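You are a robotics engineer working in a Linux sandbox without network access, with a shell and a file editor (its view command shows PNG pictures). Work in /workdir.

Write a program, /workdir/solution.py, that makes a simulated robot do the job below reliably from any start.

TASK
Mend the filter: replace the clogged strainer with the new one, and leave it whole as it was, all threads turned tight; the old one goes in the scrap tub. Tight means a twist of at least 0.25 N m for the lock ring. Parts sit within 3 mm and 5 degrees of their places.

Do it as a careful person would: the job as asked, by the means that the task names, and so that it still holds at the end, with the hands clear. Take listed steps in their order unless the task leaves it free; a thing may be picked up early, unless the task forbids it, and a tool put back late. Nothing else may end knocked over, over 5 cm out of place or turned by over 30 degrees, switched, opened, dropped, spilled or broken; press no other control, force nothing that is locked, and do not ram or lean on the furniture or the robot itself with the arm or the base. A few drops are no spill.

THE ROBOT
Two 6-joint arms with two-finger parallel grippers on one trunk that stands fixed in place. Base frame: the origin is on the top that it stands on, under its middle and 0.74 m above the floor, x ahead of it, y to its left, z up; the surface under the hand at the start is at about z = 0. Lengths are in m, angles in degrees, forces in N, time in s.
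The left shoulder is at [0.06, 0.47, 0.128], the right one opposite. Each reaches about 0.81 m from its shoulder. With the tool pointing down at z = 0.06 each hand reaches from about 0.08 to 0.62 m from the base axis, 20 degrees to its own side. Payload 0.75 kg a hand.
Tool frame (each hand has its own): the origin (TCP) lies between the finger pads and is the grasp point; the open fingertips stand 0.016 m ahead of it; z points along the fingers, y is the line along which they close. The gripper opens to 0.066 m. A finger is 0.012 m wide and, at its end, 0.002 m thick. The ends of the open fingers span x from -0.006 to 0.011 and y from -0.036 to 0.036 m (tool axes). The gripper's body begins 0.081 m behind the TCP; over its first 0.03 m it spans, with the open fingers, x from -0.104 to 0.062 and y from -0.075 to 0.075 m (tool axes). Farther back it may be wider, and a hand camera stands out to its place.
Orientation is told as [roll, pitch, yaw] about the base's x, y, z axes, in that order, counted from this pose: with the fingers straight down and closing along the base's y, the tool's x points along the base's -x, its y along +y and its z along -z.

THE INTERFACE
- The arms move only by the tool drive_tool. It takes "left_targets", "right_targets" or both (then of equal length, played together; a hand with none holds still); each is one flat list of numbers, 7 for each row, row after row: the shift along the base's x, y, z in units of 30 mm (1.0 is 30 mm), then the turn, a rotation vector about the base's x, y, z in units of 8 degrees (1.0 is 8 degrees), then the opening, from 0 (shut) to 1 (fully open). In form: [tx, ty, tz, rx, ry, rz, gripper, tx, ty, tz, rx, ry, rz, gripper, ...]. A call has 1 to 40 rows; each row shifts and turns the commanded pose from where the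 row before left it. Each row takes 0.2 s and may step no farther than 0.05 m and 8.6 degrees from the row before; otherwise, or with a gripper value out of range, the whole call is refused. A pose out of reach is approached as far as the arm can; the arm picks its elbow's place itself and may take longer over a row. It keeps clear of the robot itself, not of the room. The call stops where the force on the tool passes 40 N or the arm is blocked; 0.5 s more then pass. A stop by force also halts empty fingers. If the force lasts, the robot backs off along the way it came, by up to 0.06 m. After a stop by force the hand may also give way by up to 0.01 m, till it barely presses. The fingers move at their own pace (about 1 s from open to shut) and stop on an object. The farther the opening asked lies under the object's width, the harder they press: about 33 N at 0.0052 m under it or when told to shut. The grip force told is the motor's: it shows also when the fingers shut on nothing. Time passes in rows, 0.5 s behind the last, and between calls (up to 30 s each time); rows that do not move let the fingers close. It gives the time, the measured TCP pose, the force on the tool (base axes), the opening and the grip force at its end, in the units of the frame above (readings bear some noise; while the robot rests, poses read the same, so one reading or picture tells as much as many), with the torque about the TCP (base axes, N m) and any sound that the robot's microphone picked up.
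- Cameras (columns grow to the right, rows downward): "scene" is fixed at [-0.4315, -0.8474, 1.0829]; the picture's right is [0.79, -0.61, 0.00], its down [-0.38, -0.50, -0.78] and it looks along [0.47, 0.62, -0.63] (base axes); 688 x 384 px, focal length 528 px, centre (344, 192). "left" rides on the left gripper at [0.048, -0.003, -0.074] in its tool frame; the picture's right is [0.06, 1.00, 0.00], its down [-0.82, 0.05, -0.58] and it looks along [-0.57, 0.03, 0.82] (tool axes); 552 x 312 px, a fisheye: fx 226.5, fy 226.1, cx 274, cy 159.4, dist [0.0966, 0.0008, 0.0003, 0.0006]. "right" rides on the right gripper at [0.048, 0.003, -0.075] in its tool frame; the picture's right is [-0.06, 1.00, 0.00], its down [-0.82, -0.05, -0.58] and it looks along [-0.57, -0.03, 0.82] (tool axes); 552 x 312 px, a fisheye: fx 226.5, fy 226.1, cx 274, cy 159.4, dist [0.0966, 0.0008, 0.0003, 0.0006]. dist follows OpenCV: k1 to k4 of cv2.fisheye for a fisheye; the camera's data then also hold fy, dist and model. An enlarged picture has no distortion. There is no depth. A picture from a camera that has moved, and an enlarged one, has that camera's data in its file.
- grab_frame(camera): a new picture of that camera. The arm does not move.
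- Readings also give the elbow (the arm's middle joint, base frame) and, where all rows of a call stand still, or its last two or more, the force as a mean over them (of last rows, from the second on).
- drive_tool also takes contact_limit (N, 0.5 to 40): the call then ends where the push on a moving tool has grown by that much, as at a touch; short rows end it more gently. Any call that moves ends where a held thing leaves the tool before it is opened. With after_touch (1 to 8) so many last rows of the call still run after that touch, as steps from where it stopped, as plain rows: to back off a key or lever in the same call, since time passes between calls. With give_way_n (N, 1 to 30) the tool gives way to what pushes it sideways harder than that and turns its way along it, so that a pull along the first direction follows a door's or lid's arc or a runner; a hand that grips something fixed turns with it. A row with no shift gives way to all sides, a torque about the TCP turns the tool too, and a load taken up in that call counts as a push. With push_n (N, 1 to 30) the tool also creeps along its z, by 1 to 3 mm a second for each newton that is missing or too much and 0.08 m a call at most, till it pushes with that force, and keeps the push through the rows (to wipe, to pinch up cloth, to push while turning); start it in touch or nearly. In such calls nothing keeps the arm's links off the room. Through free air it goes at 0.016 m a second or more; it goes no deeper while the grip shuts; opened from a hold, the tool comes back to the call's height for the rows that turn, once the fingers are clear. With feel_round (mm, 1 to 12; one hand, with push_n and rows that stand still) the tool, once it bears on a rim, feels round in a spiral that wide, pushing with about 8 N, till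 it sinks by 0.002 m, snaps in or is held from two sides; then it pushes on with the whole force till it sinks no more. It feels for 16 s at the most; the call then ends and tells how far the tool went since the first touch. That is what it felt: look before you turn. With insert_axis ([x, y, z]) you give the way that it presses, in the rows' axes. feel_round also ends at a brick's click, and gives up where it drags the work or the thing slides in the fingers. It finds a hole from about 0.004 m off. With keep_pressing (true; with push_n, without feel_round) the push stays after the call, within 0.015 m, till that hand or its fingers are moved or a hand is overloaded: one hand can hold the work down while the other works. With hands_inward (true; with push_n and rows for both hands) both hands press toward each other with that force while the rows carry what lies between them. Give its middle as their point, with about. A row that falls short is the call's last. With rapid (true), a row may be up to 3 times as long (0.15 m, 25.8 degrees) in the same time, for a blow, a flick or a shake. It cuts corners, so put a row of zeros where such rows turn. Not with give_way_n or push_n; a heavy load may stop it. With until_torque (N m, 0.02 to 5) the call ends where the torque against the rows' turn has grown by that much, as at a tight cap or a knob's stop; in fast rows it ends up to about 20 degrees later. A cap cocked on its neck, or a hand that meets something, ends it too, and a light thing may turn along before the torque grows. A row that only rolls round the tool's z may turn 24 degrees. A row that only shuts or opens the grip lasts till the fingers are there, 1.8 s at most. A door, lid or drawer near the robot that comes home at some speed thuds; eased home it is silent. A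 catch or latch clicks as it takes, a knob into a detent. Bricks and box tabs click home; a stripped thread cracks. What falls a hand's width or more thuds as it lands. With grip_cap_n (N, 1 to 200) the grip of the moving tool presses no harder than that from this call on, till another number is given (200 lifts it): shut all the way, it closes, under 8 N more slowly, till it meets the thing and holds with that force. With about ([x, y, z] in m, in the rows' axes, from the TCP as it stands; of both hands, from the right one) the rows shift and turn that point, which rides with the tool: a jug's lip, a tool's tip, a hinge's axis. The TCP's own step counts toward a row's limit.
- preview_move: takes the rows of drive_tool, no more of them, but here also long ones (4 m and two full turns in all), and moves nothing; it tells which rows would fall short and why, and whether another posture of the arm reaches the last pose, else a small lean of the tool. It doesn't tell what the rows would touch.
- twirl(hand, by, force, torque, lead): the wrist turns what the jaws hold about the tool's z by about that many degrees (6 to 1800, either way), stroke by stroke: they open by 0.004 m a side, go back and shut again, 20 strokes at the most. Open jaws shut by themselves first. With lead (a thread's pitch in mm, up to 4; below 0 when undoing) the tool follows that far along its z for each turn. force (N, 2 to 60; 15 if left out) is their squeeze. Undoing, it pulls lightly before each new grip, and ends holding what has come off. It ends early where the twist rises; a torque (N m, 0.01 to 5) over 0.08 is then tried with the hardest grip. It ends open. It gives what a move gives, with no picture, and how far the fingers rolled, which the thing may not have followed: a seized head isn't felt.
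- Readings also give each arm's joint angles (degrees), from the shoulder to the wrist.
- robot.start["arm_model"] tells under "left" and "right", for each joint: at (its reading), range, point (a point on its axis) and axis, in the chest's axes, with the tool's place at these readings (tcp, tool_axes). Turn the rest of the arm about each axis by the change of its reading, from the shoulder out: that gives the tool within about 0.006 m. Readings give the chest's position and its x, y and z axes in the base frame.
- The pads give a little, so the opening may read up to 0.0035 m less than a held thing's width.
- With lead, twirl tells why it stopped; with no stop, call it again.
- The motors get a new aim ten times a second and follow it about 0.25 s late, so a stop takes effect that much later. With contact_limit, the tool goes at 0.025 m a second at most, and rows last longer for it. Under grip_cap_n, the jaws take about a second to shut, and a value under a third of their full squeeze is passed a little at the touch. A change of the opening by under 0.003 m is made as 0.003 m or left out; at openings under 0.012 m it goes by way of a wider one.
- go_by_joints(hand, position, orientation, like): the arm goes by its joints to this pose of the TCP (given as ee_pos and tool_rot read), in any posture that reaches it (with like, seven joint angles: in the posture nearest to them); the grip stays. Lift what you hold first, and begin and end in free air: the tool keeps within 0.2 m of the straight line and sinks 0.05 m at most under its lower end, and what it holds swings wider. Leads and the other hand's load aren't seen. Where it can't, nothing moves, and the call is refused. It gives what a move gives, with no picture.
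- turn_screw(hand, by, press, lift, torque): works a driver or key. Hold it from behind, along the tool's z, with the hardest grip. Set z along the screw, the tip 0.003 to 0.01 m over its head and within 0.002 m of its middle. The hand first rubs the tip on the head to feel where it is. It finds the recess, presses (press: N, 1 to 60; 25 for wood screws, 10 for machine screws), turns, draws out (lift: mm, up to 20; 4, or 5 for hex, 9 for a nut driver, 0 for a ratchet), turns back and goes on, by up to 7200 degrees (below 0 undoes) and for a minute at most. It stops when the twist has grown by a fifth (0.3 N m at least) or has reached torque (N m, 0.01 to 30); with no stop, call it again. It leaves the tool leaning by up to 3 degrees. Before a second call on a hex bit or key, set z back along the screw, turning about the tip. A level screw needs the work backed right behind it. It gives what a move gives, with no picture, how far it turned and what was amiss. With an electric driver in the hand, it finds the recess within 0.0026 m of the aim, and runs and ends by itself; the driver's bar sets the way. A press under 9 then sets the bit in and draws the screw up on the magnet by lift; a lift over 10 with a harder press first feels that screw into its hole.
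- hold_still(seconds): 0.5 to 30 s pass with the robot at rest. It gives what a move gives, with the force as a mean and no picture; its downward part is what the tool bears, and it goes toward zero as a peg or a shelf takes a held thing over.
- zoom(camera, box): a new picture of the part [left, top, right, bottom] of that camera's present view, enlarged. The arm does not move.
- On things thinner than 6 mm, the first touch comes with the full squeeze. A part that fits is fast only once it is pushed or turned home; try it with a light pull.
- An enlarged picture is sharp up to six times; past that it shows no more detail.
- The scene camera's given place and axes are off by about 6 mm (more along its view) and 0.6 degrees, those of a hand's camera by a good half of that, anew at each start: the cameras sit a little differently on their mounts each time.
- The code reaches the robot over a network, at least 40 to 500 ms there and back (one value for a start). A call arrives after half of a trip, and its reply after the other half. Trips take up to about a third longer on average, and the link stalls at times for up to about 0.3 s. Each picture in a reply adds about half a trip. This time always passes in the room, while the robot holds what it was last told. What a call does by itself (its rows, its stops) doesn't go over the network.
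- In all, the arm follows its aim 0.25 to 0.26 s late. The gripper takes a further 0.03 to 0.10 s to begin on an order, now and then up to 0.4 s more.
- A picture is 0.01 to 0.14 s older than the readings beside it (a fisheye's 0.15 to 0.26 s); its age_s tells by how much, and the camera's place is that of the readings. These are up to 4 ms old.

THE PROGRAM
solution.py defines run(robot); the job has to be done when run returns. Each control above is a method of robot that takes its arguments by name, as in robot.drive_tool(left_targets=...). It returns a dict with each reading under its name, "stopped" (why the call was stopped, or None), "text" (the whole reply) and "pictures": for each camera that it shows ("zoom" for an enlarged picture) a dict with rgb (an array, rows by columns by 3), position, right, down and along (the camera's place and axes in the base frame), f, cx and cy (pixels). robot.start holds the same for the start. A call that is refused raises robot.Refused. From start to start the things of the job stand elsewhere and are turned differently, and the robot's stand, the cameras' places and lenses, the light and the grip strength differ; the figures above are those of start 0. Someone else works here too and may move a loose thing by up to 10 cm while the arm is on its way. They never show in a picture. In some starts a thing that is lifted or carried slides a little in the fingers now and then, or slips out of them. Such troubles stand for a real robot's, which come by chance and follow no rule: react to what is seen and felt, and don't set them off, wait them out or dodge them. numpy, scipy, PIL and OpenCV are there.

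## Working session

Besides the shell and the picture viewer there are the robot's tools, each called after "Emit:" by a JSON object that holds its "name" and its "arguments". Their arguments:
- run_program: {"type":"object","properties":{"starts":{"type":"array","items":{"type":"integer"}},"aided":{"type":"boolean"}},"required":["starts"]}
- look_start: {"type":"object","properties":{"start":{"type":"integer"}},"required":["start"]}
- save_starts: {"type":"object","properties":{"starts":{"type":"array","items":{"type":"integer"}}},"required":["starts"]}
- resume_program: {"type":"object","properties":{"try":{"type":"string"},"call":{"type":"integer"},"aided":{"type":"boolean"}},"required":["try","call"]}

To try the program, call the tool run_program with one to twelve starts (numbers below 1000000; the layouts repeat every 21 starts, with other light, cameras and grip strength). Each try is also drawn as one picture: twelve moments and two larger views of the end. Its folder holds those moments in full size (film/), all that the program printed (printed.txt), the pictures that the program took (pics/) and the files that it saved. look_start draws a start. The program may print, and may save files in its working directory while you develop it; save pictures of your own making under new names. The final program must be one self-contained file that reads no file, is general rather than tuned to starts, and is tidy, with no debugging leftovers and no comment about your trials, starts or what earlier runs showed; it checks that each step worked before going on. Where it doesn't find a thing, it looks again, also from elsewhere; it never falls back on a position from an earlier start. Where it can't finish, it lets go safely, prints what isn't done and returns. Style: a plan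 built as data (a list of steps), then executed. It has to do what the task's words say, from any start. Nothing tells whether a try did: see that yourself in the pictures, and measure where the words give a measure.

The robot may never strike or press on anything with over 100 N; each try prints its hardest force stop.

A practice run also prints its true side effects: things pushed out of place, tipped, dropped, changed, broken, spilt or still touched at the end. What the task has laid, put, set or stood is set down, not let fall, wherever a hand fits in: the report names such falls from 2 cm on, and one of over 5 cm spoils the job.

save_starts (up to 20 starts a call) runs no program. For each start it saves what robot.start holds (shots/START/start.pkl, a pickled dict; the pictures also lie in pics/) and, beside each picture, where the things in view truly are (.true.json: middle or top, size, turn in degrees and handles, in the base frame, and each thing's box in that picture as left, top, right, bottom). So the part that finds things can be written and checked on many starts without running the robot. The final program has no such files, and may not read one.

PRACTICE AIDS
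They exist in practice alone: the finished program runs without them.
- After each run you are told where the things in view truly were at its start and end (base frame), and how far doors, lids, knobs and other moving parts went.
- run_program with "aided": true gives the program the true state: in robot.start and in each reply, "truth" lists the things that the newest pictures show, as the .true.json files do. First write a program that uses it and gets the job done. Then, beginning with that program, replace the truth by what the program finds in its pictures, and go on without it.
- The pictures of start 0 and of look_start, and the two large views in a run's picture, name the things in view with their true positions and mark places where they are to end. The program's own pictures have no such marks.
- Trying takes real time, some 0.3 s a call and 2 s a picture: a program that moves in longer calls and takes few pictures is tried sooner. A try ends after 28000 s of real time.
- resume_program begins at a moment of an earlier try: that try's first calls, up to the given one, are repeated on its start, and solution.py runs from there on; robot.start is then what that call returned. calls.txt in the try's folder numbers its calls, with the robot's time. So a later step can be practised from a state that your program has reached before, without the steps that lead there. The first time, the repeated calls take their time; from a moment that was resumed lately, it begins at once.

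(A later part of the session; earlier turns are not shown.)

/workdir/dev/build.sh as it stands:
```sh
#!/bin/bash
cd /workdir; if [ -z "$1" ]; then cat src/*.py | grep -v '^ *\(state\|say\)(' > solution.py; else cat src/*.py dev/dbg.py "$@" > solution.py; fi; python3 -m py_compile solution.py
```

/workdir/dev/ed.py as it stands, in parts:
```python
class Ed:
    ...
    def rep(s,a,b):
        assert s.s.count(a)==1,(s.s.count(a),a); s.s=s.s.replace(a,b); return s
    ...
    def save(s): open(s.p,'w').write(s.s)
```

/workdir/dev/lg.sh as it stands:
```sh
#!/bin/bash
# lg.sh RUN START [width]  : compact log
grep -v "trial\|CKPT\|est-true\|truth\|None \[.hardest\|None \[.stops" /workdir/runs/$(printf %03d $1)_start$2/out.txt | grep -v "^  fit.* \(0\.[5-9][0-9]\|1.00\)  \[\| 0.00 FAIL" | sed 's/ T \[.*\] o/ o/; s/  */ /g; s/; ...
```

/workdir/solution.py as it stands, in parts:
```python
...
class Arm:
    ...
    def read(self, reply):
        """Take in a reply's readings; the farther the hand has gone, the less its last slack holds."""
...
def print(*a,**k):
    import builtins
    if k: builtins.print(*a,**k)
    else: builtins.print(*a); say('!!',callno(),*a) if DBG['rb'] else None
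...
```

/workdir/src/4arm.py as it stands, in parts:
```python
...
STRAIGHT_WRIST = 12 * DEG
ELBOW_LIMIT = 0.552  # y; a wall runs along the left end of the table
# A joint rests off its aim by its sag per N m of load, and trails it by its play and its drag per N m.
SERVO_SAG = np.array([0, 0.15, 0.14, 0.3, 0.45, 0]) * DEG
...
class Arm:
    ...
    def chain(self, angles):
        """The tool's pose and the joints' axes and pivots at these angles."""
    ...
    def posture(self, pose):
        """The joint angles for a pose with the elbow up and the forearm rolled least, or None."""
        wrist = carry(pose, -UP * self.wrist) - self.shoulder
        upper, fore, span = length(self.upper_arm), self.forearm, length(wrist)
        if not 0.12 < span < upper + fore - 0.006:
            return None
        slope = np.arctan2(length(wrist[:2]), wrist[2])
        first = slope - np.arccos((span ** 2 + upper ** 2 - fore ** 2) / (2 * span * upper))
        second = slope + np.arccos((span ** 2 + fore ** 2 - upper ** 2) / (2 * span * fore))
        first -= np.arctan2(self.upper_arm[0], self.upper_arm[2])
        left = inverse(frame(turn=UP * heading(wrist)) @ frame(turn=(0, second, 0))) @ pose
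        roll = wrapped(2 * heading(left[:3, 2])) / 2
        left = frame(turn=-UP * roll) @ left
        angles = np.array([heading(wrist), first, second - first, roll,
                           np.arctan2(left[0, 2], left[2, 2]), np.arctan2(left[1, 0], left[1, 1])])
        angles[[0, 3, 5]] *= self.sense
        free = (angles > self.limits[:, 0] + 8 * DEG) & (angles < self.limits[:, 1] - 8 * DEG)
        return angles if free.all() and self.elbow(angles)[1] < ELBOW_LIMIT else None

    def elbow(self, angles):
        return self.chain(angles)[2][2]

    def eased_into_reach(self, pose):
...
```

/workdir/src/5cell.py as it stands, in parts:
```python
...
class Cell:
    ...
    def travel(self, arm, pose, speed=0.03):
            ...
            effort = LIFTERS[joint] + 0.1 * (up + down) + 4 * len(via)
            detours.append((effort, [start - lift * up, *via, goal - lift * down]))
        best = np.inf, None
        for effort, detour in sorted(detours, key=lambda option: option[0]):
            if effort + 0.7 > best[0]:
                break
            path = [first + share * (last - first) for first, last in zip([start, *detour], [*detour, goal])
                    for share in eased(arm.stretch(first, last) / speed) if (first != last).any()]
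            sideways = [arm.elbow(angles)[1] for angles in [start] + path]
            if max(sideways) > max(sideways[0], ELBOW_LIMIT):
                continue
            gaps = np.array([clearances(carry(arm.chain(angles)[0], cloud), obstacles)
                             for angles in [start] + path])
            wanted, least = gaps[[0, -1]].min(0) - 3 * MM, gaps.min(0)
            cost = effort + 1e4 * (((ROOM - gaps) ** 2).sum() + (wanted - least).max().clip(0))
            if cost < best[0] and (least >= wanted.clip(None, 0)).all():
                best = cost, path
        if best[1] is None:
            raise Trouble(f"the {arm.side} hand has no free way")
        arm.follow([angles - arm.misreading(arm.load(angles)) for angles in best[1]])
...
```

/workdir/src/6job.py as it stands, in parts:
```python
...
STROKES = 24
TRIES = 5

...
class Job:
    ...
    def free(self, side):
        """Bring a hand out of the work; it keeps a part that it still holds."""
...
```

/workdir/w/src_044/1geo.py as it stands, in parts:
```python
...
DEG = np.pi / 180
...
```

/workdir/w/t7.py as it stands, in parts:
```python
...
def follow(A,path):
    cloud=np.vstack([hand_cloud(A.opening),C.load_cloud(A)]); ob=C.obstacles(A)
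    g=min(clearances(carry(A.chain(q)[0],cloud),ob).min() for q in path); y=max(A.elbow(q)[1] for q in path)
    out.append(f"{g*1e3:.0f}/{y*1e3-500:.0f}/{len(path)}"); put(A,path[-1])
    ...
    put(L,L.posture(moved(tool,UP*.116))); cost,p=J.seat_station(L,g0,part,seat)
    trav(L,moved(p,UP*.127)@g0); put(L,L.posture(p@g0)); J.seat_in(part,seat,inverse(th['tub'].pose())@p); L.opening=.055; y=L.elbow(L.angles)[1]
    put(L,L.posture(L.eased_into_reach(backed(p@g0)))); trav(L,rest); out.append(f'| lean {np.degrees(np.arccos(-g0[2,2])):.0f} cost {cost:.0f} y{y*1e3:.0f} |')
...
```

```bash
cd /workdir/dev && python3 - <<'E'
from ed import Ed
Ed('4arm.py').rep('''        return angles if free.all() and self.elbow(angles)[1] < ELBOW_LIMIT else None

    def elbow(self, angles):
        return self.chain(angles)[2][2]
''','''        return angles if free.all() and self.elbow_free(angles) else None

    def elbow_free(self, angles):
        """Whether the elbow is bent, and clear of the wall at the table's left end."""
        return angles[2] > 25 * DEG and self.chain(angles)[2][2, 1] < LEFTMOST_ELBOW
''').rep('''ELBOW_LIMIT = 0.552  # y; a wall runs along the left end of the table
''','''LEFTMOST_ELBOW = 0.552
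''').save()
Ed('5cell.py').rep('''            sideways = [arm.elbow(angles)[1] for angles in [start] + path]
            if max(sideways) > max(sideways[0], ELBOW_LIMIT):
                continue
''','''            free = [arm.elbow_free(angles) for angles in [start] + path]
            if free != sorted(free):
                continue
''').save()
E
cd /workdir; sed -i 's/A.elbow(q)\[1\]/A.chain(q)[2][2,1]/; s/L.elbow(L.angles)\[1\]/L.chain(L.angles)[2][2,1]/' w/t7.py; python3 w/t7.py 6 12 19 | cut -c1-120 & FENCE=1 python3 w/t6.py 1 6 12 15 18 2 | cut -c1-260; wait
```

```text
6 25/35/7 12/29/17 12/35/40 | 17/35/47 25/33/26 25/35/12 | lean 85 cost 4 y381 | 25/27/7 25/-1/4 25/-11/9 25/-91/7 9/-65
12 25/35/7 12/29/14 12/35/40 | 23/34/36 24/48/27 25/35/11 | lean 85 cost 6 y420 | 25/27/7 25/-1/4 25/-11/9 25/-91/7 18/-
19 25/35/7 12/30/17 12/35/40 | 25/48/39 17/29/26 25/35/11 | lean 85 cost 5 y410 | 25/27/7 25/-1/4 25/-11/9 25/-91/7 21/-
1 hold 0.1 f75 l85 | turn 0.0 | new f-185 l5 1>3 f24 l85[-10. -10.] | lid f75 l35 0>0 | she f75 l25 4>0 | old f-60 l85 4>5 | new f39 l25 0>5 | she f39 l35 0>4 | lid f39 l35 0>0 3.1s
6 hold 0.9 f90 l85 | turn 0.0 | lid f75 l25 0>1 | she f75 l25 4>0 | old f-75 l85 4>4 | new f42 l15 1>5 | she f69 l25 0>4 | lid f84 l25 1>0 2.3s
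12 hold 0.0 f75 l85 | turn 0.0 | new f-183 l15 0>4 f-62 l75[-10. -65.] | lid f75 l35 0>1 | she f75 l25 4>0 | old f-75 l85 4>6 | new f13 l25 1>5 | she f58 l25 0>4 | lid f58 l35 1>0 3.2s
15 hold 0.1 f75 l85 | turn 0.0 | new f9 l5 0>4 f21 l85[-10. -10.] | lid f75 l35 1>1 | she f75 l35 4>1 | old f-60 l85 4>5 | new f51 l35 0>5 | she f51 l35 0>4 | lid f36 l35 0>1 3.0s
18 hold 0.2 f60 l85 | turn 0.0 | new f-103 l25 3>4 f-179 l65[-65. -65.] | lid f75 l25 0>0 | she f75 l25 4>0 | old f-60 l85 10>5 | new f-269 l15 1>5 | she f46 l25 0>4 | lid f31 l25 0>0 3.3s
2 hold 0.1 f60 l85 | turn 0.0 | lid f60 l35 0>0 | she f60 l25 5>0 | old f-75 l85 7>4 | new f36 l25 0>5 | she f38 l35 0>4 | lid f38 l35 0>0 1.9s
```

```bash
cd /workdir && dev/lg.sh 45 75 150 | grep -v '^ fit' | sed -n '/== 4/,/== 5/p' | cut -c1-140 | head -60; for s in 85 75 78 81 45; do echo "--$s"; dev/lg.sh 45 $s 150 | sed -n '/== 7/,$p' | grep 'turned' | tail -9 | awk '{printf "%s:%s ",$3,$7}'; echo; grep "ring height" runs/045_start$s/out.txt; done
```

```text
== 4 put the new strainer in call 263
[273] reached right p [ 147.8 -297.9 133.1] miss [ 0.2 0.5 -0.3] [-0.3 0.2 0.2] F [-2. -0.7 -1.2] o 54.7
 # 277 drive_tool stopped in row 12 (right hand): the held thing left the tool
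!! 277 Trying to put the new strainer in: the right arm was stopped: stopped in row 12 (right hand): the held thing left the tool
[308] reached right p [ 197.4 -140.9 34.4] miss [-0.2 0.2 -0.6] [-0.1 0. -0.3] F [1.6 0.2 0.7] o 54.7
 # 310 drive_tool stopped in row 6 (right hand): the held thing left the tool
!! 310 Trying to put the new strainer in: the right arm was stopped: stopped in row 6 (right hand): the held thing left the tool
[342] reached right p [ 198.6 -139.9 35.5] miss [ 0.3 -0.5 0.5] [-0.1 0. -0. ] F [-1. -0.9 2. ] o 54.4
[347] hover [ 0.8 -6.8 7.3] right p [ 143.5 -292.4 163.3] F [ 0.2 1.9 -1.1] o 35.0
[351] hover [-1.3 0.9 -1.4] right p [ 145.5 -292.6 155.2] F [ 0.8 -1.6 -0.5] o 35.0
[353] rise 13 [ 0.3 0.8 -0.2] right p [ 146.1 -292.6 143.4] F [0.2 0.6 1.1] o 35.0
[355] rise 2 [ 0.6 -0.2 0. ] right p [ 146.3 -293.5 132.6] F [0. 0. 0.1] o 35.0
[355] release [ 0.6 -0.2 2. ] right p [ 146.3 -293.5 132.6] F [0. 0. 0.1] o 35.0
[368] reached right p [ 147.2 -298. 133.6] miss [-0.7 -0.2 0.1] [ 0.1 -0.1 0.1] F [ 0.8 -0.9 2.1] o 55.1
 # 372 drive_tool stopped in row 4 (right hand): the held thing left the tool
!! 372 Trying to put the new strainer in: the right arm was stopped: stopped in row 4 (right hand): the held thing left the tool
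[402] reached right p [ 157.1 -284. 133.3] miss [ 0.5 -0.1 0.2] [0. 0.2 0.2] F [0.8 0.3 1.4] o 54.7
[408] hover [-3.7 4.5 14. ] right p [185.5 79.7 258.5] F [-2. -6.1 -3.9] o 36.0
[412] hover [-0.5 0.9 -0.2] right p [188. 77.7 244.3] F [1.9 7. 1.7] o 36.0
[415] rise 97 [-0.2 0.5 0.7] right p [188.1 77.2 232.2] F [1.2 5.8 1.4] o 36.0
[418] rise 45 [1.2 0.1 0.9] right p [189.4 76.3 180.4] F [-0.1 1.7 2.6] o 36.0
[421] rise 15 [-0.3 1.3 4.1] right p [188.1 77. 153.7] F [1.5 0.6 2.1] o 36.0
[426] rise 2 [-1. 0.7 -0. ] right p [188.6 77.3 136.7] F [1.1 0.3 1.7] o 36.0
[426] release [-1. 0.7 2. ] right p [188.6 77.3 136.7] F [1.1 0.3 1.7] o 36.0
== 5 put the sheath back call 429
--85
-5.6:0.01 -4.9:0.17 -1.1:0.23 -1.4:0.27 -1.1:0.28 -1.0:0.29 -1.0:0.33 -1.0:0.35 -4.7:0.51 
ring height 102.08054207621323
--75
-5.4:-0.02 -5.4:-0.01 -5.5:-0.02 -5.4:-0.02 -5.6:-0.01 -5.4:0.01 -5.4:-0.01 -5.0:0.09 -4.6:0.42 
ring height 99.49097896037789
--78
-5.4:-0.01 -5.6:-0.02 -5.3:-0.01 -5.4:-0.04 -5.1:0.20 -1.3:0.25 -1.2:0.32 -0.8:0.34 -1.0:0.43 
ring height 102.30192757276103
--81
-139.5:0.03 -139.3:0.04 -5.9:-0.02 -5.6:-0.02 -5.8:0.04 -5.7:0.01 -4.8:0.21 -1.3:0.32 -1.1:0.43 
ring height 102.28217980742241
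--45
-5.7:0.01 -5.6:-0.01 -6.0:-0.03 -5.4:-0.02 -6.0:-0.02 -5.9:-0.01 -5.3:0.01 -5.3:0.03 -4.7:0.47 
ring height 102.40432452981912
```

```bash
cd /workdir && sed -i 's/^TRIES = 5/TRIES = 8/' src/6job.py && sed -i 's/^TRIES=5/TRIES=8/' dev/full.py && dev/build.sh && cp solution.py w/final_a.py && rm -rf w/src_053 && cp -r src w/src_053 && awk 'length>110{print FILENAME": "FNR": "length}' solution.py; grep -n "say(\|[^r]state(\|relative(\|open(" solution.py; grep -n '#' solution.py | grep -v -- '-----' | cut -c1-150; python3 -c "
import ast;t=ast.parse(open('solution.py').read());print('ok',len(open('solution.py').readlines()))"
```

```text
308:LIKELY, SURE, PLAIN = 0.42, 0.6, 0.72  # shares of an outline that a picture bears out
309:PICTURE_WORTH = 10  # the errors along an outline go together: it tells as much as so many points
611:PAD = np.array([2.7, 0, 8]) * MM  # the middle of the pads' ends, in the tool's frame
614:# A joint rests off its aim by its sag per N m of load, and trails it by its play and its drag per N m.
668:    # Kinematics
752:    # Where the hand truly is
798:    # Moves
926:# Places to look from and to wait at: x, y, facing and lean.
935:# The joints that can raise a hand on its way, with their costs, and by how many degrees.
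941:# How to search for a thing: its signs, each a list of (solid, its height, its paints), the poses
942:# it may rest in, their spread when upright, in how many turns it looks alike, and how much of its
943:# outline must show.
959:        self.unseen = set()  # rooms to keep out of, which are not looked for in pictures
985:    # Looking
1099:    # Keeping clear
1165:TOO_HEAVY = 7.5  # N: more than the lid weighs, less than the whole filter
1169:# Heights over the canister's foot, and that of a loose ring hanging on the lifted lid.
1175:# Twists in N m, beyond what it takes to run the ring along its thread.
1180:# How a part is held: its width there, the height at which the pads lie, the squeeze in N, and
1181:# how far over its seat it is let go.
1183:# Where a part goes: the holder, the part's possible poses in the holder's frame, how far it
1184:# must rise to come free, and by how much its middle may be off.
1247:LEANS = {25: 0.0, 35: 0.3, 15: 0.3, 5: 1.0, 75: 1.0, 85: 1.2, 65: 1.5, 50: 2.0}  # with their costs
1274:    # Knowing where things are
1344:    # Choosing how to hold
1400:    # Taking hold
1495:    # Setting down
1586:    # The lock ring
1706:    # When something went wrong
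ok 1795
```

Emit:
{"name": "run_program", "arguments": {"starts": [20,69,42,55,59,58,44,96,73,60]}}

```text
start 20: the program ran to its end; ended at 953 s after 524 calls; force stops 0; side effects: none; picture: runs/053_start20/film.png
truly, at the start (base frame, m): filter canister middle [0.194, 0.081, 0.058], turned -77.0 degrees; strainer middle [0.069, -0.13, 0.018], turned -121.0 degrees; filter lid middle [0.194, 0.081, 0.136], turned -77.0 degrees; lock ring middle [0.194, 0.081, 0.112], turned -77.0 degrees; red magnet middle [0.194, 0.081, 0.111], turned -77.0 degrees; scrap tub top [0.162, 0.28, 0.004], turned -95.0 degrees; leaflet middle [0.394, 0.375, 0.133], turned -98.0 degrees; plug middle [0.592, -0.66, 0.134], turned -90.0 degrees; scrap tub middle [0.162, 0.28, 0.025], turned -95.0 degrees; service board middle [0.205, -0.241, 0.027], turned -121.0 degrees
truly, at the end (base frame, m): filter canister middle [0.197, 0.075, 0.058], turned -81.0 degrees; strainer middle [0.197, 0.075, 0.072], turned -97.0 degrees; filter lid middle [0.197, 0.075, 0.136], turned -78.0 degrees; lock ring middle [0.197, 0.075, 0.112], turned -48.0 degrees; red magnet middle [0.197, 0.075, 0.111], turned -78.0 degrees; clogged strainer middle [0.16, 0.289, 0.023], turned -5.0 degrees; scrap tub top [0.162, 0.28, 0.004], turned -95.0 degrees; leaflet middle [0.394, 0.375, 0.133], turned -98.0 degrees; scrap tub middle [0.162, 0.28, 0.025], turned -95.0 degrees; service board middle [0.205, -0.241, 0.027], turned -121.0 degrees
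The filter is mended.

start 69: the program ran to its end; ended at 813 s after 478 calls; force stops 0; side effects: none; picture: runs/053_start69/film.png
truly, at the start (base frame, m): filter canister middle [0.199, 0.03, 0.058], turned -88.0 degrees; strainer middle [0.103, -0.276, 0.069], turned -33.0 degrees; filter lid middle [0.199, 0.03, 0.136], turned -88.0 degrees; lock ring middle [0.199, 0.03, 0.112], turned -88.0 degrees; red magnet middle [0.199, 0.03, 0.111], turned -88.0 degrees; scrap tub top [0.122, 0.223, 0.004], turned -89.0 degrees; leaflet middle [0.403, 0.369, 0.133], turned -89.0 degrees; scrap tub middle [0.122, 0.223, 0.025], turned -89.0 degrees; service board middle [0.147, -0.25, 0.027], turned -81.0 degrees
truly, at the end (base frame, m): filter canister middle [0.202, 0.032, 0.058], turned -87.0 degrees; filter lid middle [0.203, 0.032, 0.136], turned -90.0 degrees; lock ring middle [0.202, 0.032, 0.112], turned -54.0 degrees; red magnet middle [0.203, 0.032, 0.111], turned -90.0 degrees; clogged strainer middle [0.113, 0.231, 0.023], turned 2.0 degrees; scrap tub top [0.122, 0.223, 0.004], turned -89.0 degrees; leaflet middle [0.403, 0.369, 0.133], turned -89.0 degrees; scrap tub middle [0.122, 0.223, 0.025], turned -89.0 degrees; service board middle [0.147, -0.25, 0.027], turned -81.0 degrees
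The filter is mended.

start 42: the program ran to its end; ended at 1050 s after 540 calls; force stops 0; side effects: none; picture: runs/053_start42/film.png
truly, at the start (base frame, m): filter canister middle [0.129, 0.023, 0.058], turned -78.0 degrees; strainer middle [0.145, -0.233, 0.069], turned -163.0 degrees; filter lid middle [0.129, 0.023, 0.136], turned -78.0 degrees; lock ring middle [0.129, 0.023, 0.112], turned -78.0 degrees; red magnet middle [0.129, 0.023, 0.111], turned -78.0 degrees; scrap tub top [0.116, 0.257, 0.004], turned -95.0 degrees; leaflet middle [0.365, 0.337, 0.133], turned -90.0 degrees; scrap tub middle [0.116, 0.257, 0.025], turned -95.0 degrees; plug middle [0.542, -0.71, 0.134], turned -90.0 degrees; service board middle [0.165, -0.25, 0.027], turned -98.0 degrees
truly, at the end (base frame, m): filter canister middle [0.123, 0.023, 0.058], turned -74.0 degrees; strainer middle [0.124, 0.023, 0.072], turned -164.0 degrees; filter lid middle [0.123, 0.023, 0.136], turned -73.0 degrees; lock ring middle [0.123, 0.023, 0.112], turned -56.0 degrees; red magnet middle [0.123, 0.023, 0.111], turned -73.0 degrees; clogged strainer middle [0.113, 0.264, 0.023], turned -5.0 degrees; scrap tub top [0.116, 0.257, 0.004], turned -95.0 degrees; leaflet middle [0.365, 0.337, 0.133], turned -90.0 degrees; scrap tub middle [0.116, 0.257, 0.025], turned -95.0 degrees; service board middle [0.166, -0.25, 0.027], turned -98.0 degrees
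The filter is mended.

start 55: the program ran to its end; ended at 1225 s after 441 calls; force stops 0; side effects: none; picture: runs/053_start55/film.png
truly, at the start (base frame, m): filter canister middle [0.139, 0.024, 0.058], turned -102.0 degrees; strainer middle [0.113, -0.302, 0.069], turned -94.0 degrees; filter lid middle [0.139, 0.024, 0.136], turned -102.0 degrees; lock ring middle [0.139, 0.024, 0.112], turned -102.0 degrees; red magnet middle [0.139, 0.024, 0.111], turned -102.0 degrees; scrap tub top [0.114, 0.243, 0.004], turned -97.0 degrees; leaflet middle [0.393, 0.355, 0.133], turned -89.0 degrees; scrap tub middle [0.114, 0.243, 0.025], turned -97.0 degrees; plug middle [0.542, -0.71, 0.134], turned -90.0 degrees; service board middle [0.159, -0.253, 0.027], turned -81.0 degrees
truly, at the end (base frame, m): filter canister middle [0.127, 0.06, 0.033], turned -125.0 degrees; strainer middle [0.113, -0.302, 0.069], turned -94.0 degrees; filter lid middle [0.191, 0.015, 0.028], turned -126.0 degrees; lock ring middle [0.172, 0.029, 0.03], turned -126.0 degrees; red magnet middle [0.171, 0.029, 0.029], turned -126.0 degrees; scrap tub top [0.114, 0.243, 0.004], turned -97.0 degrees; leaflet middle [0.393, 0.355, 0.133], turned -89.0 degrees; scrap tub middle [0.114, 0.243, 0.025], turned -97.0 degrees; service board middle [0.159, -0.253, 0.027], turned -81.0 degrees
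Trying to undo the ring and take off the lid with the magnet: the canister is not where it was
Trying to undo the ring and take off the lid with the magnet: the canister is not where it was
Trying to undo the ring and take off the lid with the magnet: the canister is not where it was
Trying to undo the ring and take off the lid with the magnet: the canister is not where it was
Trying to undo the ring and take off the lid with the magnet: the canister is nowhere to be seen
Trying to undo the ring and take off the lid with the magnet: no room to hold the canister
Trying to undo the ring and take off the lid with the magnet: the canister is nowhere to be seen
Trying to undo the ring and take off the lid with the magnet: the canister is nowhere to be seen
Not done: undo the ring and take off the lid with the magnet; take out the sheath; lay the clogged strainer in the tub; put the new strainer in; put the sheath back; put the lid back with the magnet; tighten the ring; clear the hands

start 59: the program ran to its end; ended at 816 s after 492 calls; force stops 0; side effects: none; picture: runs/053_start59/film.png
truly, at the start (base frame, m): filter canister middle [0.234, 0.041, 0.058], turned -96.0 degrees; strainer middle [0.213, -0.26, 0.069], turned 58.0 degrees; filter lid middle [0.234, 0.041, 0.136], turned -96.0 degrees; lock ring middle [0.234, 0.041, 0.112], turned -96.0 degrees; red magnet middle [0.234, 0.041, 0.111], turned -96.0 degrees; scrap tub top [0.21, 0.265, 0.004], turned -115.0 degrees; leaflet middle [0.448, 0.344, 0.133], turned -98.0 degrees; scrap tub middle [0.21, 0.265, 0.025], turned -115.0 degrees; service board middle [0.31, -0.255, 0.027], turned -92.0 degrees
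truly, at the end (base frame, m): filter canister middle [0.232, 0.045, 0.058], turned -93.0 degrees; strainer middle [0.232, 0.045, 0.072], turned 69.0 degrees; filter lid middle [0.233, 0.045, 0.136], turned -95.0 degrees; lock ring middle [0.232, 0.045, 0.112], turned -62.0 degrees; red magnet middle [0.233, 0.045, 0.111], turned -95.0 degrees; clogged strainer middle [0.222, 0.268, 0.022], turned 153.0 degrees; scrap tub top [0.21, 0.265, 0.004], turned -115.0 degrees; scrap tub middle [0.21, 0.265, 0.025], turned -115.0 degrees; service board middle [0.31, -0.255, 0.027], turned -92.0 degrees; leaflet middle [0.448, 0.344, 0.133], turned -98.0 degrees
The filter is mended.

start 58: the program ran to its end; ended at 1011 s after 512 calls; force stops 0; side effects: none; picture: runs/053_start58/film.png
truly, at the start (base frame, m): filter canister middle [0.223, 0.004, 0.058], turned -92.0 degrees; strainer middle [0.287, -0.189, 0.069], turned -40.0 degrees; filter lid middle [0.223, 0.004, 0.136], turned -92.0 degrees; lock ring middle [0.223, 0.004, 0.112], turned -92.0 degrees; red magnet middle [0.223, 0.004, 0.111], turned -92.0 degrees; scrap tub top [0.224, 0.221, 0.004], turned -83.0 degrees; scrap tub middle [0.224, 0.221, 0.025], turned -83.0 degrees; leaflet middle [0.455, 0.38, 0.133], turned -101.0 degrees; service board middle [0.266, -0.255, 0.027], turned -89.0 degrees
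truly, at the end (base frame, m): filter canister middle [0.221, 0.006, 0.058], turned -88.0 degrees; strainer middle [0.221, 0.006, 0.072], turned 33.0 degrees; filter lid middle [0.221, 0.006, 0.136], turned -92.0 degrees; lock ring middle [0.221, 0.006, 0.112], turned -109.0 degrees; red magnet middle [0.221, 0.006, 0.111], turned -92.0 degrees; clogged strainer middle [0.224, 0.228, 0.023], turned -173.0 degrees; scrap tub top [0.224, 0.221, 0.004], turned -83.0 degrees; service board middle [0.266, -0.255, 0.027], turned -89.0 degrees; scrap tub middle [0.224, 0.221, 0.025], turned -83.0 degrees; leaflet middle [0.455, 0.38, 0.133], turned -101.0 degrees
The filter is mended.

start 44: the program ran to its end; ended at 793 s after 479 calls; force stops 0; side effects: none; picture: runs/053_start44/film.png
truly, at the start (base frame, m): filter canister middle [0.291, 0.056, 0.058], turned -81.0 degrees; strainer middle [0.312, -0.221, 0.069], turned 66.0 degrees; filter lid middle [0.291, 0.056, 0.136], turned -81.0 degrees; lock ring middle [0.291, 0.056, 0.112], turned -81.0 degrees; red magnet middle [0.291, 0.056, 0.111], turned -81.0 degrees; scrap tub top [0.273, 0.308, 0.004], turned -94.0 degrees; scrap tub middle [0.273, 0.308, 0.025], turned -94.0 degrees; leaflet middle [0.574, 0.426, 0.133], turned -99.0 degrees; service board middle [0.305, -0.227, 0.027], turned -112.0 degrees
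truly, at the end (base frame, m): filter canister middle [0.289, 0.058, 0.058], turned -76.0 degrees; strainer middle [0.289, 0.058, 0.072], turned 77.0 degrees; filter lid middle [0.29, 0.059, 0.136], turned -62.0 degrees; lock ring middle [0.289, 0.058, 0.112], turned -34.0 degrees; red magnet middle [0.29, 0.059, 0.111], turned -62.0 degrees; clogged strainer middle [0.273, 0.316, 0.023], turned 175.0 degrees; scrap tub top [0.273, 0.308, 0.004], turned -94.0 degrees; scrap tub middle [0.273, 0.308, 0.025], turned -94.0 degrees; service board middle [0.305, -0.227, 0.027], turned -112.0 degrees; leaflet middle [0.574, 0.426, 0.133], turned -99.0 degrees
The filter is mended.

start 96: the program ran to its end; ended at 789 s after 480 calls; force stops 0; side effects: none; picture: runs/053_start96/film.png
truly, at the start (base frame, m): filter canister middle [0.186, 0.079, 0.058], turned -86.0 degrees; strainer middle [0.032, -0.245, 0.019], turned -93.0 degrees; filter lid middle [0.186, 0.079, 0.136], turned -86.0 degrees; lock ring middle [0.186, 0.079, 0.112], turned -86.0 degrees; red magnet middle [0.186, 0.079, 0.111], turned -86.0 degrees; scrap tub top [0.163, 0.283, 0.004], turned -85.0 degrees; leaflet middle [0.425, 0.358, 0.133], turned -96.0 degrees; scrap tub middle [0.163, 0.283, 0.025], turned -85.0 degrees; service board middle [0.217, -0.235, 0.027], turned -92.0 degrees
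truly, at the end (base frame, m): filter canister middle [0.166, 0.093, 0.058], turned -102.0 degrees; strainer middle [0.15, -0.296, 0.069], turned 28.0 degrees; magnet sheath middle [0.279, -0.178, 0.064], turned -120.0 degrees; filter lid middle [0.275, -0.297, 0.094], turned -121.0 degrees; lock ring middle [0.274, -0.297, 0.071], turned 43.0 degrees; red magnet middle [0.275, -0.297, 0.07], turned -121.0 degrees; clogged strainer middle [0.166, 0.092, 0.072], turned -102.0 degrees; scrap tub top [0.163, 0.283, 0.004], turned -85.0 degrees; scrap tub middle [0.163, 0.283, 0.025], turned -85.0 degrees; service board middle [0.217, -0.235, 0.027], turned -92.0 degrees; leaflet middle [0.425, 0.358, 0.133], turned -96.0 degrees
Trying to undo the ring and take off the lid with the magnet: the new strainer is not seen over the board
Trying to undo the ring and take off the lid with the magnet: the canister is not where it was
Trying to lay the clogged strainer in the tub: no way to hold the old strainer
Trying to lay the clogged strainer in the tub: no way to hold the old strainer
Trying to lay the clogged strainer in the tub: no way to hold the old strainer
Trying to lay the clogged strainer in the tub: no way to hold the old strainer
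Trying to lay the clogged strainer in the tub: no way to hold the old strainer
Trying to lay the clogged strainer in the tub: no way to hold the old strainer
Trying to lay the clogged strainer in the tub: no way to hold the old strainer
Trying to lay the clogged strainer in the tub: no way to hold the old strainer
Not done: lay the clogged strainer in the tub; put the new strainer in; put the sheath back; put the lid back with the magnet; tighten the ring; clear the hands

start 73: the program ran to its end; ended at 880 s after 505 calls; force stops 0; side effects: none; picture: runs/053_start73/film.png
truly, at the start (base frame, m): filter canister middle [0.212, -0.009, 0.058], turned -109.0 degrees; strainer middle [0.094, -0.252, 0.069], turned -154.0 degrees; filter lid middle [0.212, -0.009, 0.136], turned -109.0 degrees; lock ring middle [0.212, -0.009, 0.112], turned -109.0 degrees; red magnet middle [0.212, -0.009, 0.111], turned -109.0 degrees; scrap tub top [0.118, 0.206, 0.004], turned -88.0 degrees; leaflet middle [0.351, 0.317, 0.133], turned -87.0 degrees; scrap tub middle [0.118, 0.206, 0.025], turned -88.0 degrees; service board middle [0.16, -0.257, 0.027], turned -99.0 degrees
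truly, at the end (base frame, m): filter canister middle [0.207, -0.008, 0.058], turned -106.0 degrees; filter lid middle [0.207, -0.007, 0.136], turned -119.0 degrees; lock ring middle [0.207, -0.008, 0.112], turned -83.0 degrees; red magnet middle [0.207, -0.007, 0.111], turned -119.0 degrees; clogged strainer middle [0.128, 0.215, 0.022], turned -179.0 degrees; scrap tub top [0.118, 0.206, 0.004], turned -88.0 degrees; leaflet middle [0.351, 0.317, 0.133], turned -87.0 degrees; service board middle [0.16, -0.257, 0.027], turned -99.0 degrees; scrap tub middle [0.118, 0.206, 0.025], turned -88.0 degrees
The filter is mended.

start 60: the program ran to its end; ended at 916 s after 530 calls; force stops 0; side effects: none; picture: runs/053_start60/film.png
truly, at the start (base frame, m): filter canister middle [0.245, 0.008, 0.058], turned -73.0 degrees; strainer middle [0.31, -0.084, 0.018], turned 167.0 degrees; filter lid middle [0.245, 0.008, 0.136], turned -73.0 degrees; lock ring middle [0.245, 0.008, 0.112], turned -73.0 degrees; red magnet middle [0.245, 0.008, 0.111], turned -73.0 degrees; scrap tub top [0.213, 0.219, 0.004], turned -79.0 degrees; scrap tub middle [0.213, 0.219, 0.025], turned -79.0 degrees; leaflet middle [0.444, 0.383, 0.133], turned -100.0 degrees; service board middle [0.24, -0.247, 0.027], turned -89.0 degrees
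truly, at the end (base frame, m): filter canister middle [0.244, 0.01, 0.058], turned -68.0 degrees; strainer middle [0.244, 0.01, 0.072], turned 132.0 degrees; filter lid middle [0.244, 0.01, 0.136], turned -86.0 degrees; lock ring middle [0.244, 0.01, 0.112], turned -55.0 degrees; red magnet middle [0.244, 0.01, 0.111], turned -86.0 degrees; clogged strainer middle [0.208, 0.227, 0.022], turned 11.0 degrees; scrap tub top [0.213, 0.219, 0.004], turned -79.0 degrees; scrap tub middle [0.213, 0.219, 0.025], turned -79.0 degrees; service board middle [0.243, -0.247, 0.027], turned -88.0 degrees; leaflet middle [0.444, 0.383, 0.133], turned -100.0 degrees
The filter is mended.
```

```bash
cd /workdir; cat runs/053_start55/printed.txt; ls runs/053_start55/pics | wc -l; ls runs/053_start55; awk '{print $1,$2,$4}' runs/053_start55/calls.txt | sed -n '1,130p' | tr '\n' ';'
```

```text
Trying to undo the ring and take off the lid with the magnet: the canister is not where it was
Trying to undo the ring and take off the lid with the magnet: the canister is not where it was
Trying to undo the ring and take off the lid with the magnet: the canister is not where it was
Trying to undo the ring and take off the lid with the magnet: the canister is not where it was
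Trying to undo the ring and take off the lid with the magnet: the canister is nowhere to be seen
Trying to undo the ring and take off the lid with the magnet: no room to hold the canister
Trying to undo the ring and take off the lid with the magnet: the canister is nowhere to be seen
Trying to undo the ring and take off the lid with the magnet: the canister is nowhere to be seen
Not done: undo the ring and take off the lid with the magnet; take out the sheath; lay the clogged strainer in the tub; put the new strainer in; put the sheath back; put the lid back with the magnet; tighten the ring; clear the hands
412
calls.txt
film
film.png
pics
printed.txt
solution.py
1 0.1 preview_move;2 2.9 drive_tool;3 2.9 zoom;4 4.0 drive_tool;5 4.1 grab_frame;6 4.5 zoom;7 6.5 drive_tool;8 6.5 grab_frame;9 6.9 zoom;10 8.0 zoom;11 9.1 zoom;12 10.2 zoom;13 12.2 drive_tool;14 12.2 grab_frame;15 12.6 zoom;16 13.7 zoom;17 14.7 zoom;18 15.8 zoom;19 18.6 drive_tool;20 18.7 grab_frame;21 18.9 zoom;22 19.3 preview_move;23 22.3 drive_tool;24 22.4 preview_move;25 25.6 drive_tool;26 25.6 zoom;27 26.7 drive_tool;28 26.8 grab_frame;29 27.1 zoom;30 34.2 drive_tool;31 34.2 grab_frame;32 34.8 zoom;33 37.3 drive_tool;34 39.3 preview_move;35 43.9 drive_tool;36 45.3 go_by_joints;37 45.4 preview_move;38 50.2 drive_tool;39 50.9 drive_tool;40 51.0 zoom;41 61.7 preview_move;42 67.7 drive_tool;43 67.8 zoom;44 69.7 zoom;45 73.3 hold_still;46 74.0 drive_tool;47 75.0 drive_tool;48 76.6 hold_still;49 77.4 drive_tool;50 78.4 preview_move;51 82.8 drive_tool;52 84.2 go_by_joints;53 84.3 preview_move;54 88.5 drive_tool;55 88.6 preview_move;56 91.0 drive_tool;57 91.0 zoom;58 93.2 grab_frame;59 93.5 zoom;60 102.2 drive_tool;61 102.2 grab_frame;62 102.6 zoom;63 112.5 drive_tool;64 112.5 grab_frame;65 112.8 zoom;66 116.4 drive_tool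;67 116.5 zoom;68 117.0 grab_frame;69 117.6 zoom;70 120.0 drive_tool;71 120.1 preview_move;72 122.9 drive_tool;73 123.0 zoom;74 123.3 preview_move;75 126.1 drive_tool;76 126.2 preview_move;77 129.0 drive_tool;78 129.1 zoom;79 129.4 preview_move;80 132.2 drive_tool;81 132.8 preview_move;82 137.2 drive_tool;83 138.7 go_by_joints;84 138.7 preview_move;85 142.7 drive_tool;86 143.5 drive_tool;87 143.5 zoom;88 146.0 zoom;89 150.1 hold_still;90 150.9 drive_tool;91 151.9 drive_tool;92 153.5 hold_still;93 154.2 drive_tool;94 154.7 preview_move;95 158.8 drive_tool;96 160.1 go_by_joints;97 160.1 preview_move;98 164.3 drive_tool;99 166.5 drive_tool;100 166.6 zoom;101 168.4 drive_tool;102 168.5 zoom;103 168.8 preview_move;104 171.2 drive_tool;105 171.2 preview_move;106 174.0 drive_tool;107 174.1 zoom;108 174.5 preview_move;109 177.2 drive_tool;110 177.3 preview_move;111 180.1 drive_tool;112 180.2 zoom;113 180.6 preview_move;114 183.4 drive_tool;115 184.0 preview_move;116 188.4 drive_tool;117 189.8 go_by_joints;118 189.9 preview_move;119 193.9 drive_tool;120 194.7 drive_tool;121 194.7 zoom;122 197.2 zoom;123 201.7 hold_still;124 202.4 drive_tool;125 203.4 drive_tool;126 205.0 hold_still;127 205.8 drive_tool;128 206.2 preview_move;129 210.2 drive_tool;130 211.5 go_by_joints;
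```

View /workdir/runs/053_start55/film.png

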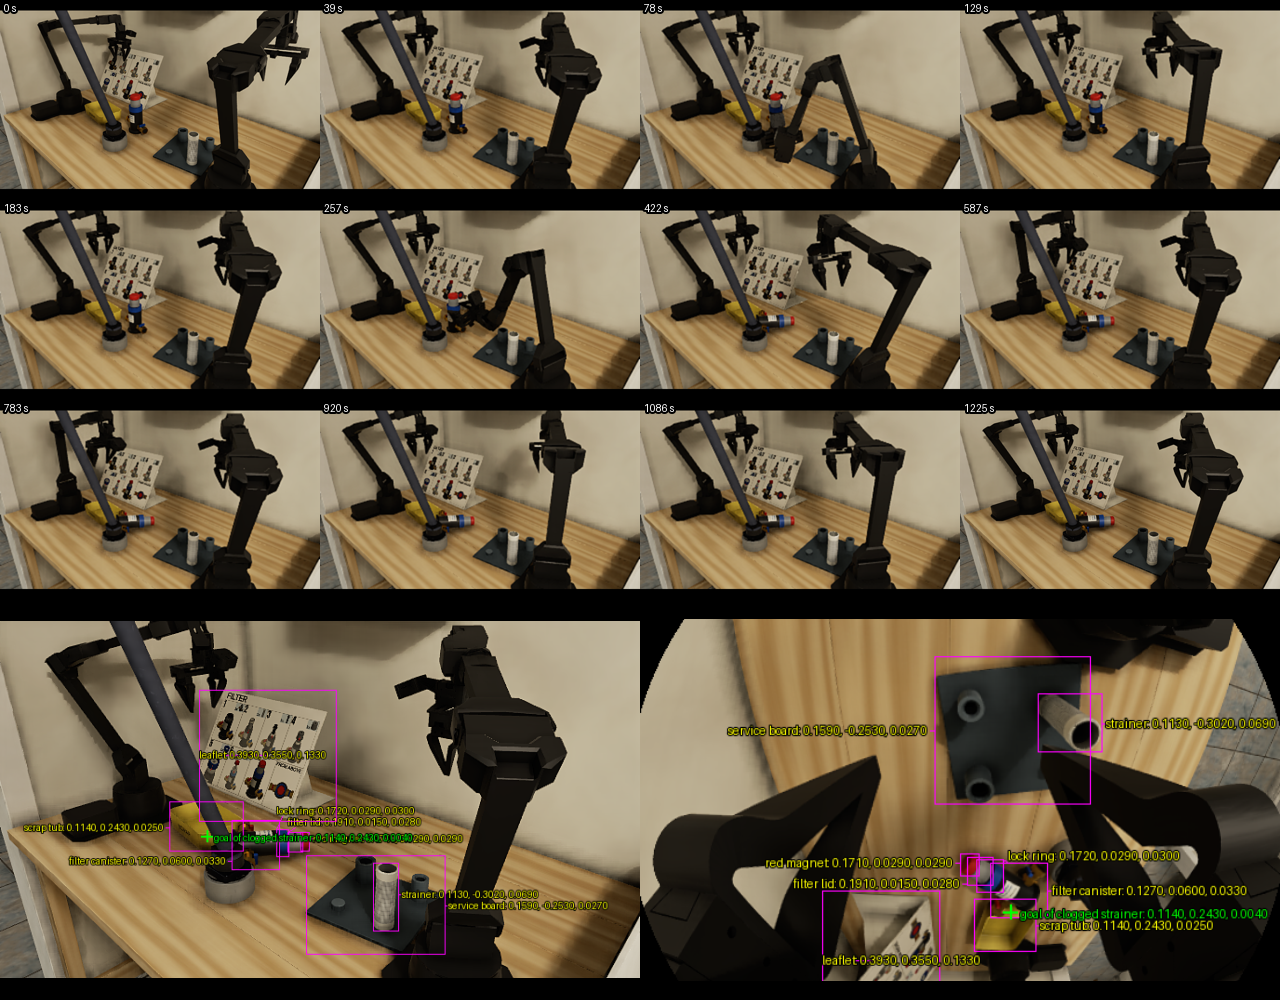

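View /workdir/runs/053_start96/film.png

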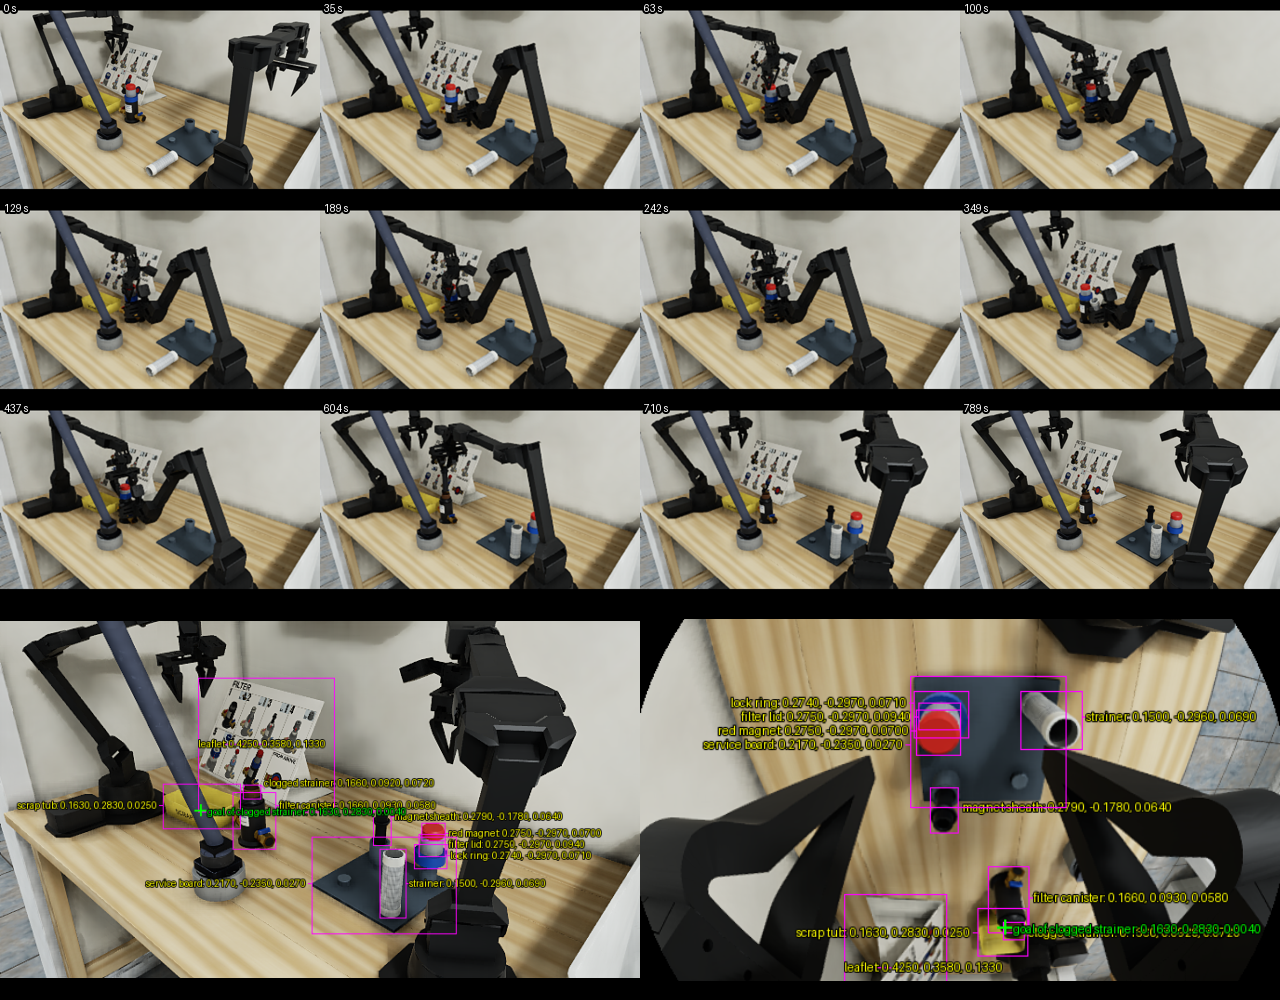

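```bash
cd /workdir && ls runs/053_start55/pics | grep png | sed -n '1,50p' | tr '\n' ' '; python3 - <<'E'
import glob,cv2,numpy as np
fs=sorted(glob.glob('runs/053_start55/pics/*.png'))[3:]
ims=[]
for f in fs[:36]:
    im=cv2.imread(f); h=300; im=cv2.resize(im,(300,300 if im.shape[0]>400 else 170),interpolation=cv2.INTER_AREA); im=np.pad(im,((0,300-im.shape[0]),(0,0),(0,0))); cv2.putText(im,f.split('/')[-1][:-4],(5,290),0,0.7,(0,255,255),2); ims.append(im)
cv2.imwrite('w/a.png',np.vstack([np.hstack(ims[i:i+6]) for i in range(0,36,6)]))
E
```

```text
000_left.png 000_right.png 000_scene.png 003_zoom.png 005_right.png 006_zoom.png 009_right.png 010_zoom.png 011_zoom.png 012_zoom.png 013_zoom.png 016_right.png 017_zoom.png 018_zoom.png 019_zoom.png 020_zoom.png 023_right.png 024_zoom.png 030_zoom.png 032_left.png 033_zoom.png 036_left.png 037_zoom.png 048_zoom.png 053_zoom.png 054_zoom.png 071_zoom.png 072_left.png 073_zoom.png 076_left.png 077_zoom.png 080_left.png 081_zoom.png 083_zoom.png 084_left.png 085_zoom.png 090_zoom.png 096_zoom.png 106_zoom.png 107_zoom.png 122_zoom.png 124_zoom.png 130_zoom.png 135_zoom.png 146_zoom.png 147_zoom.png 161_zoom.png 163_zoom.png 167_zoom.png 173_zoom.png 
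```

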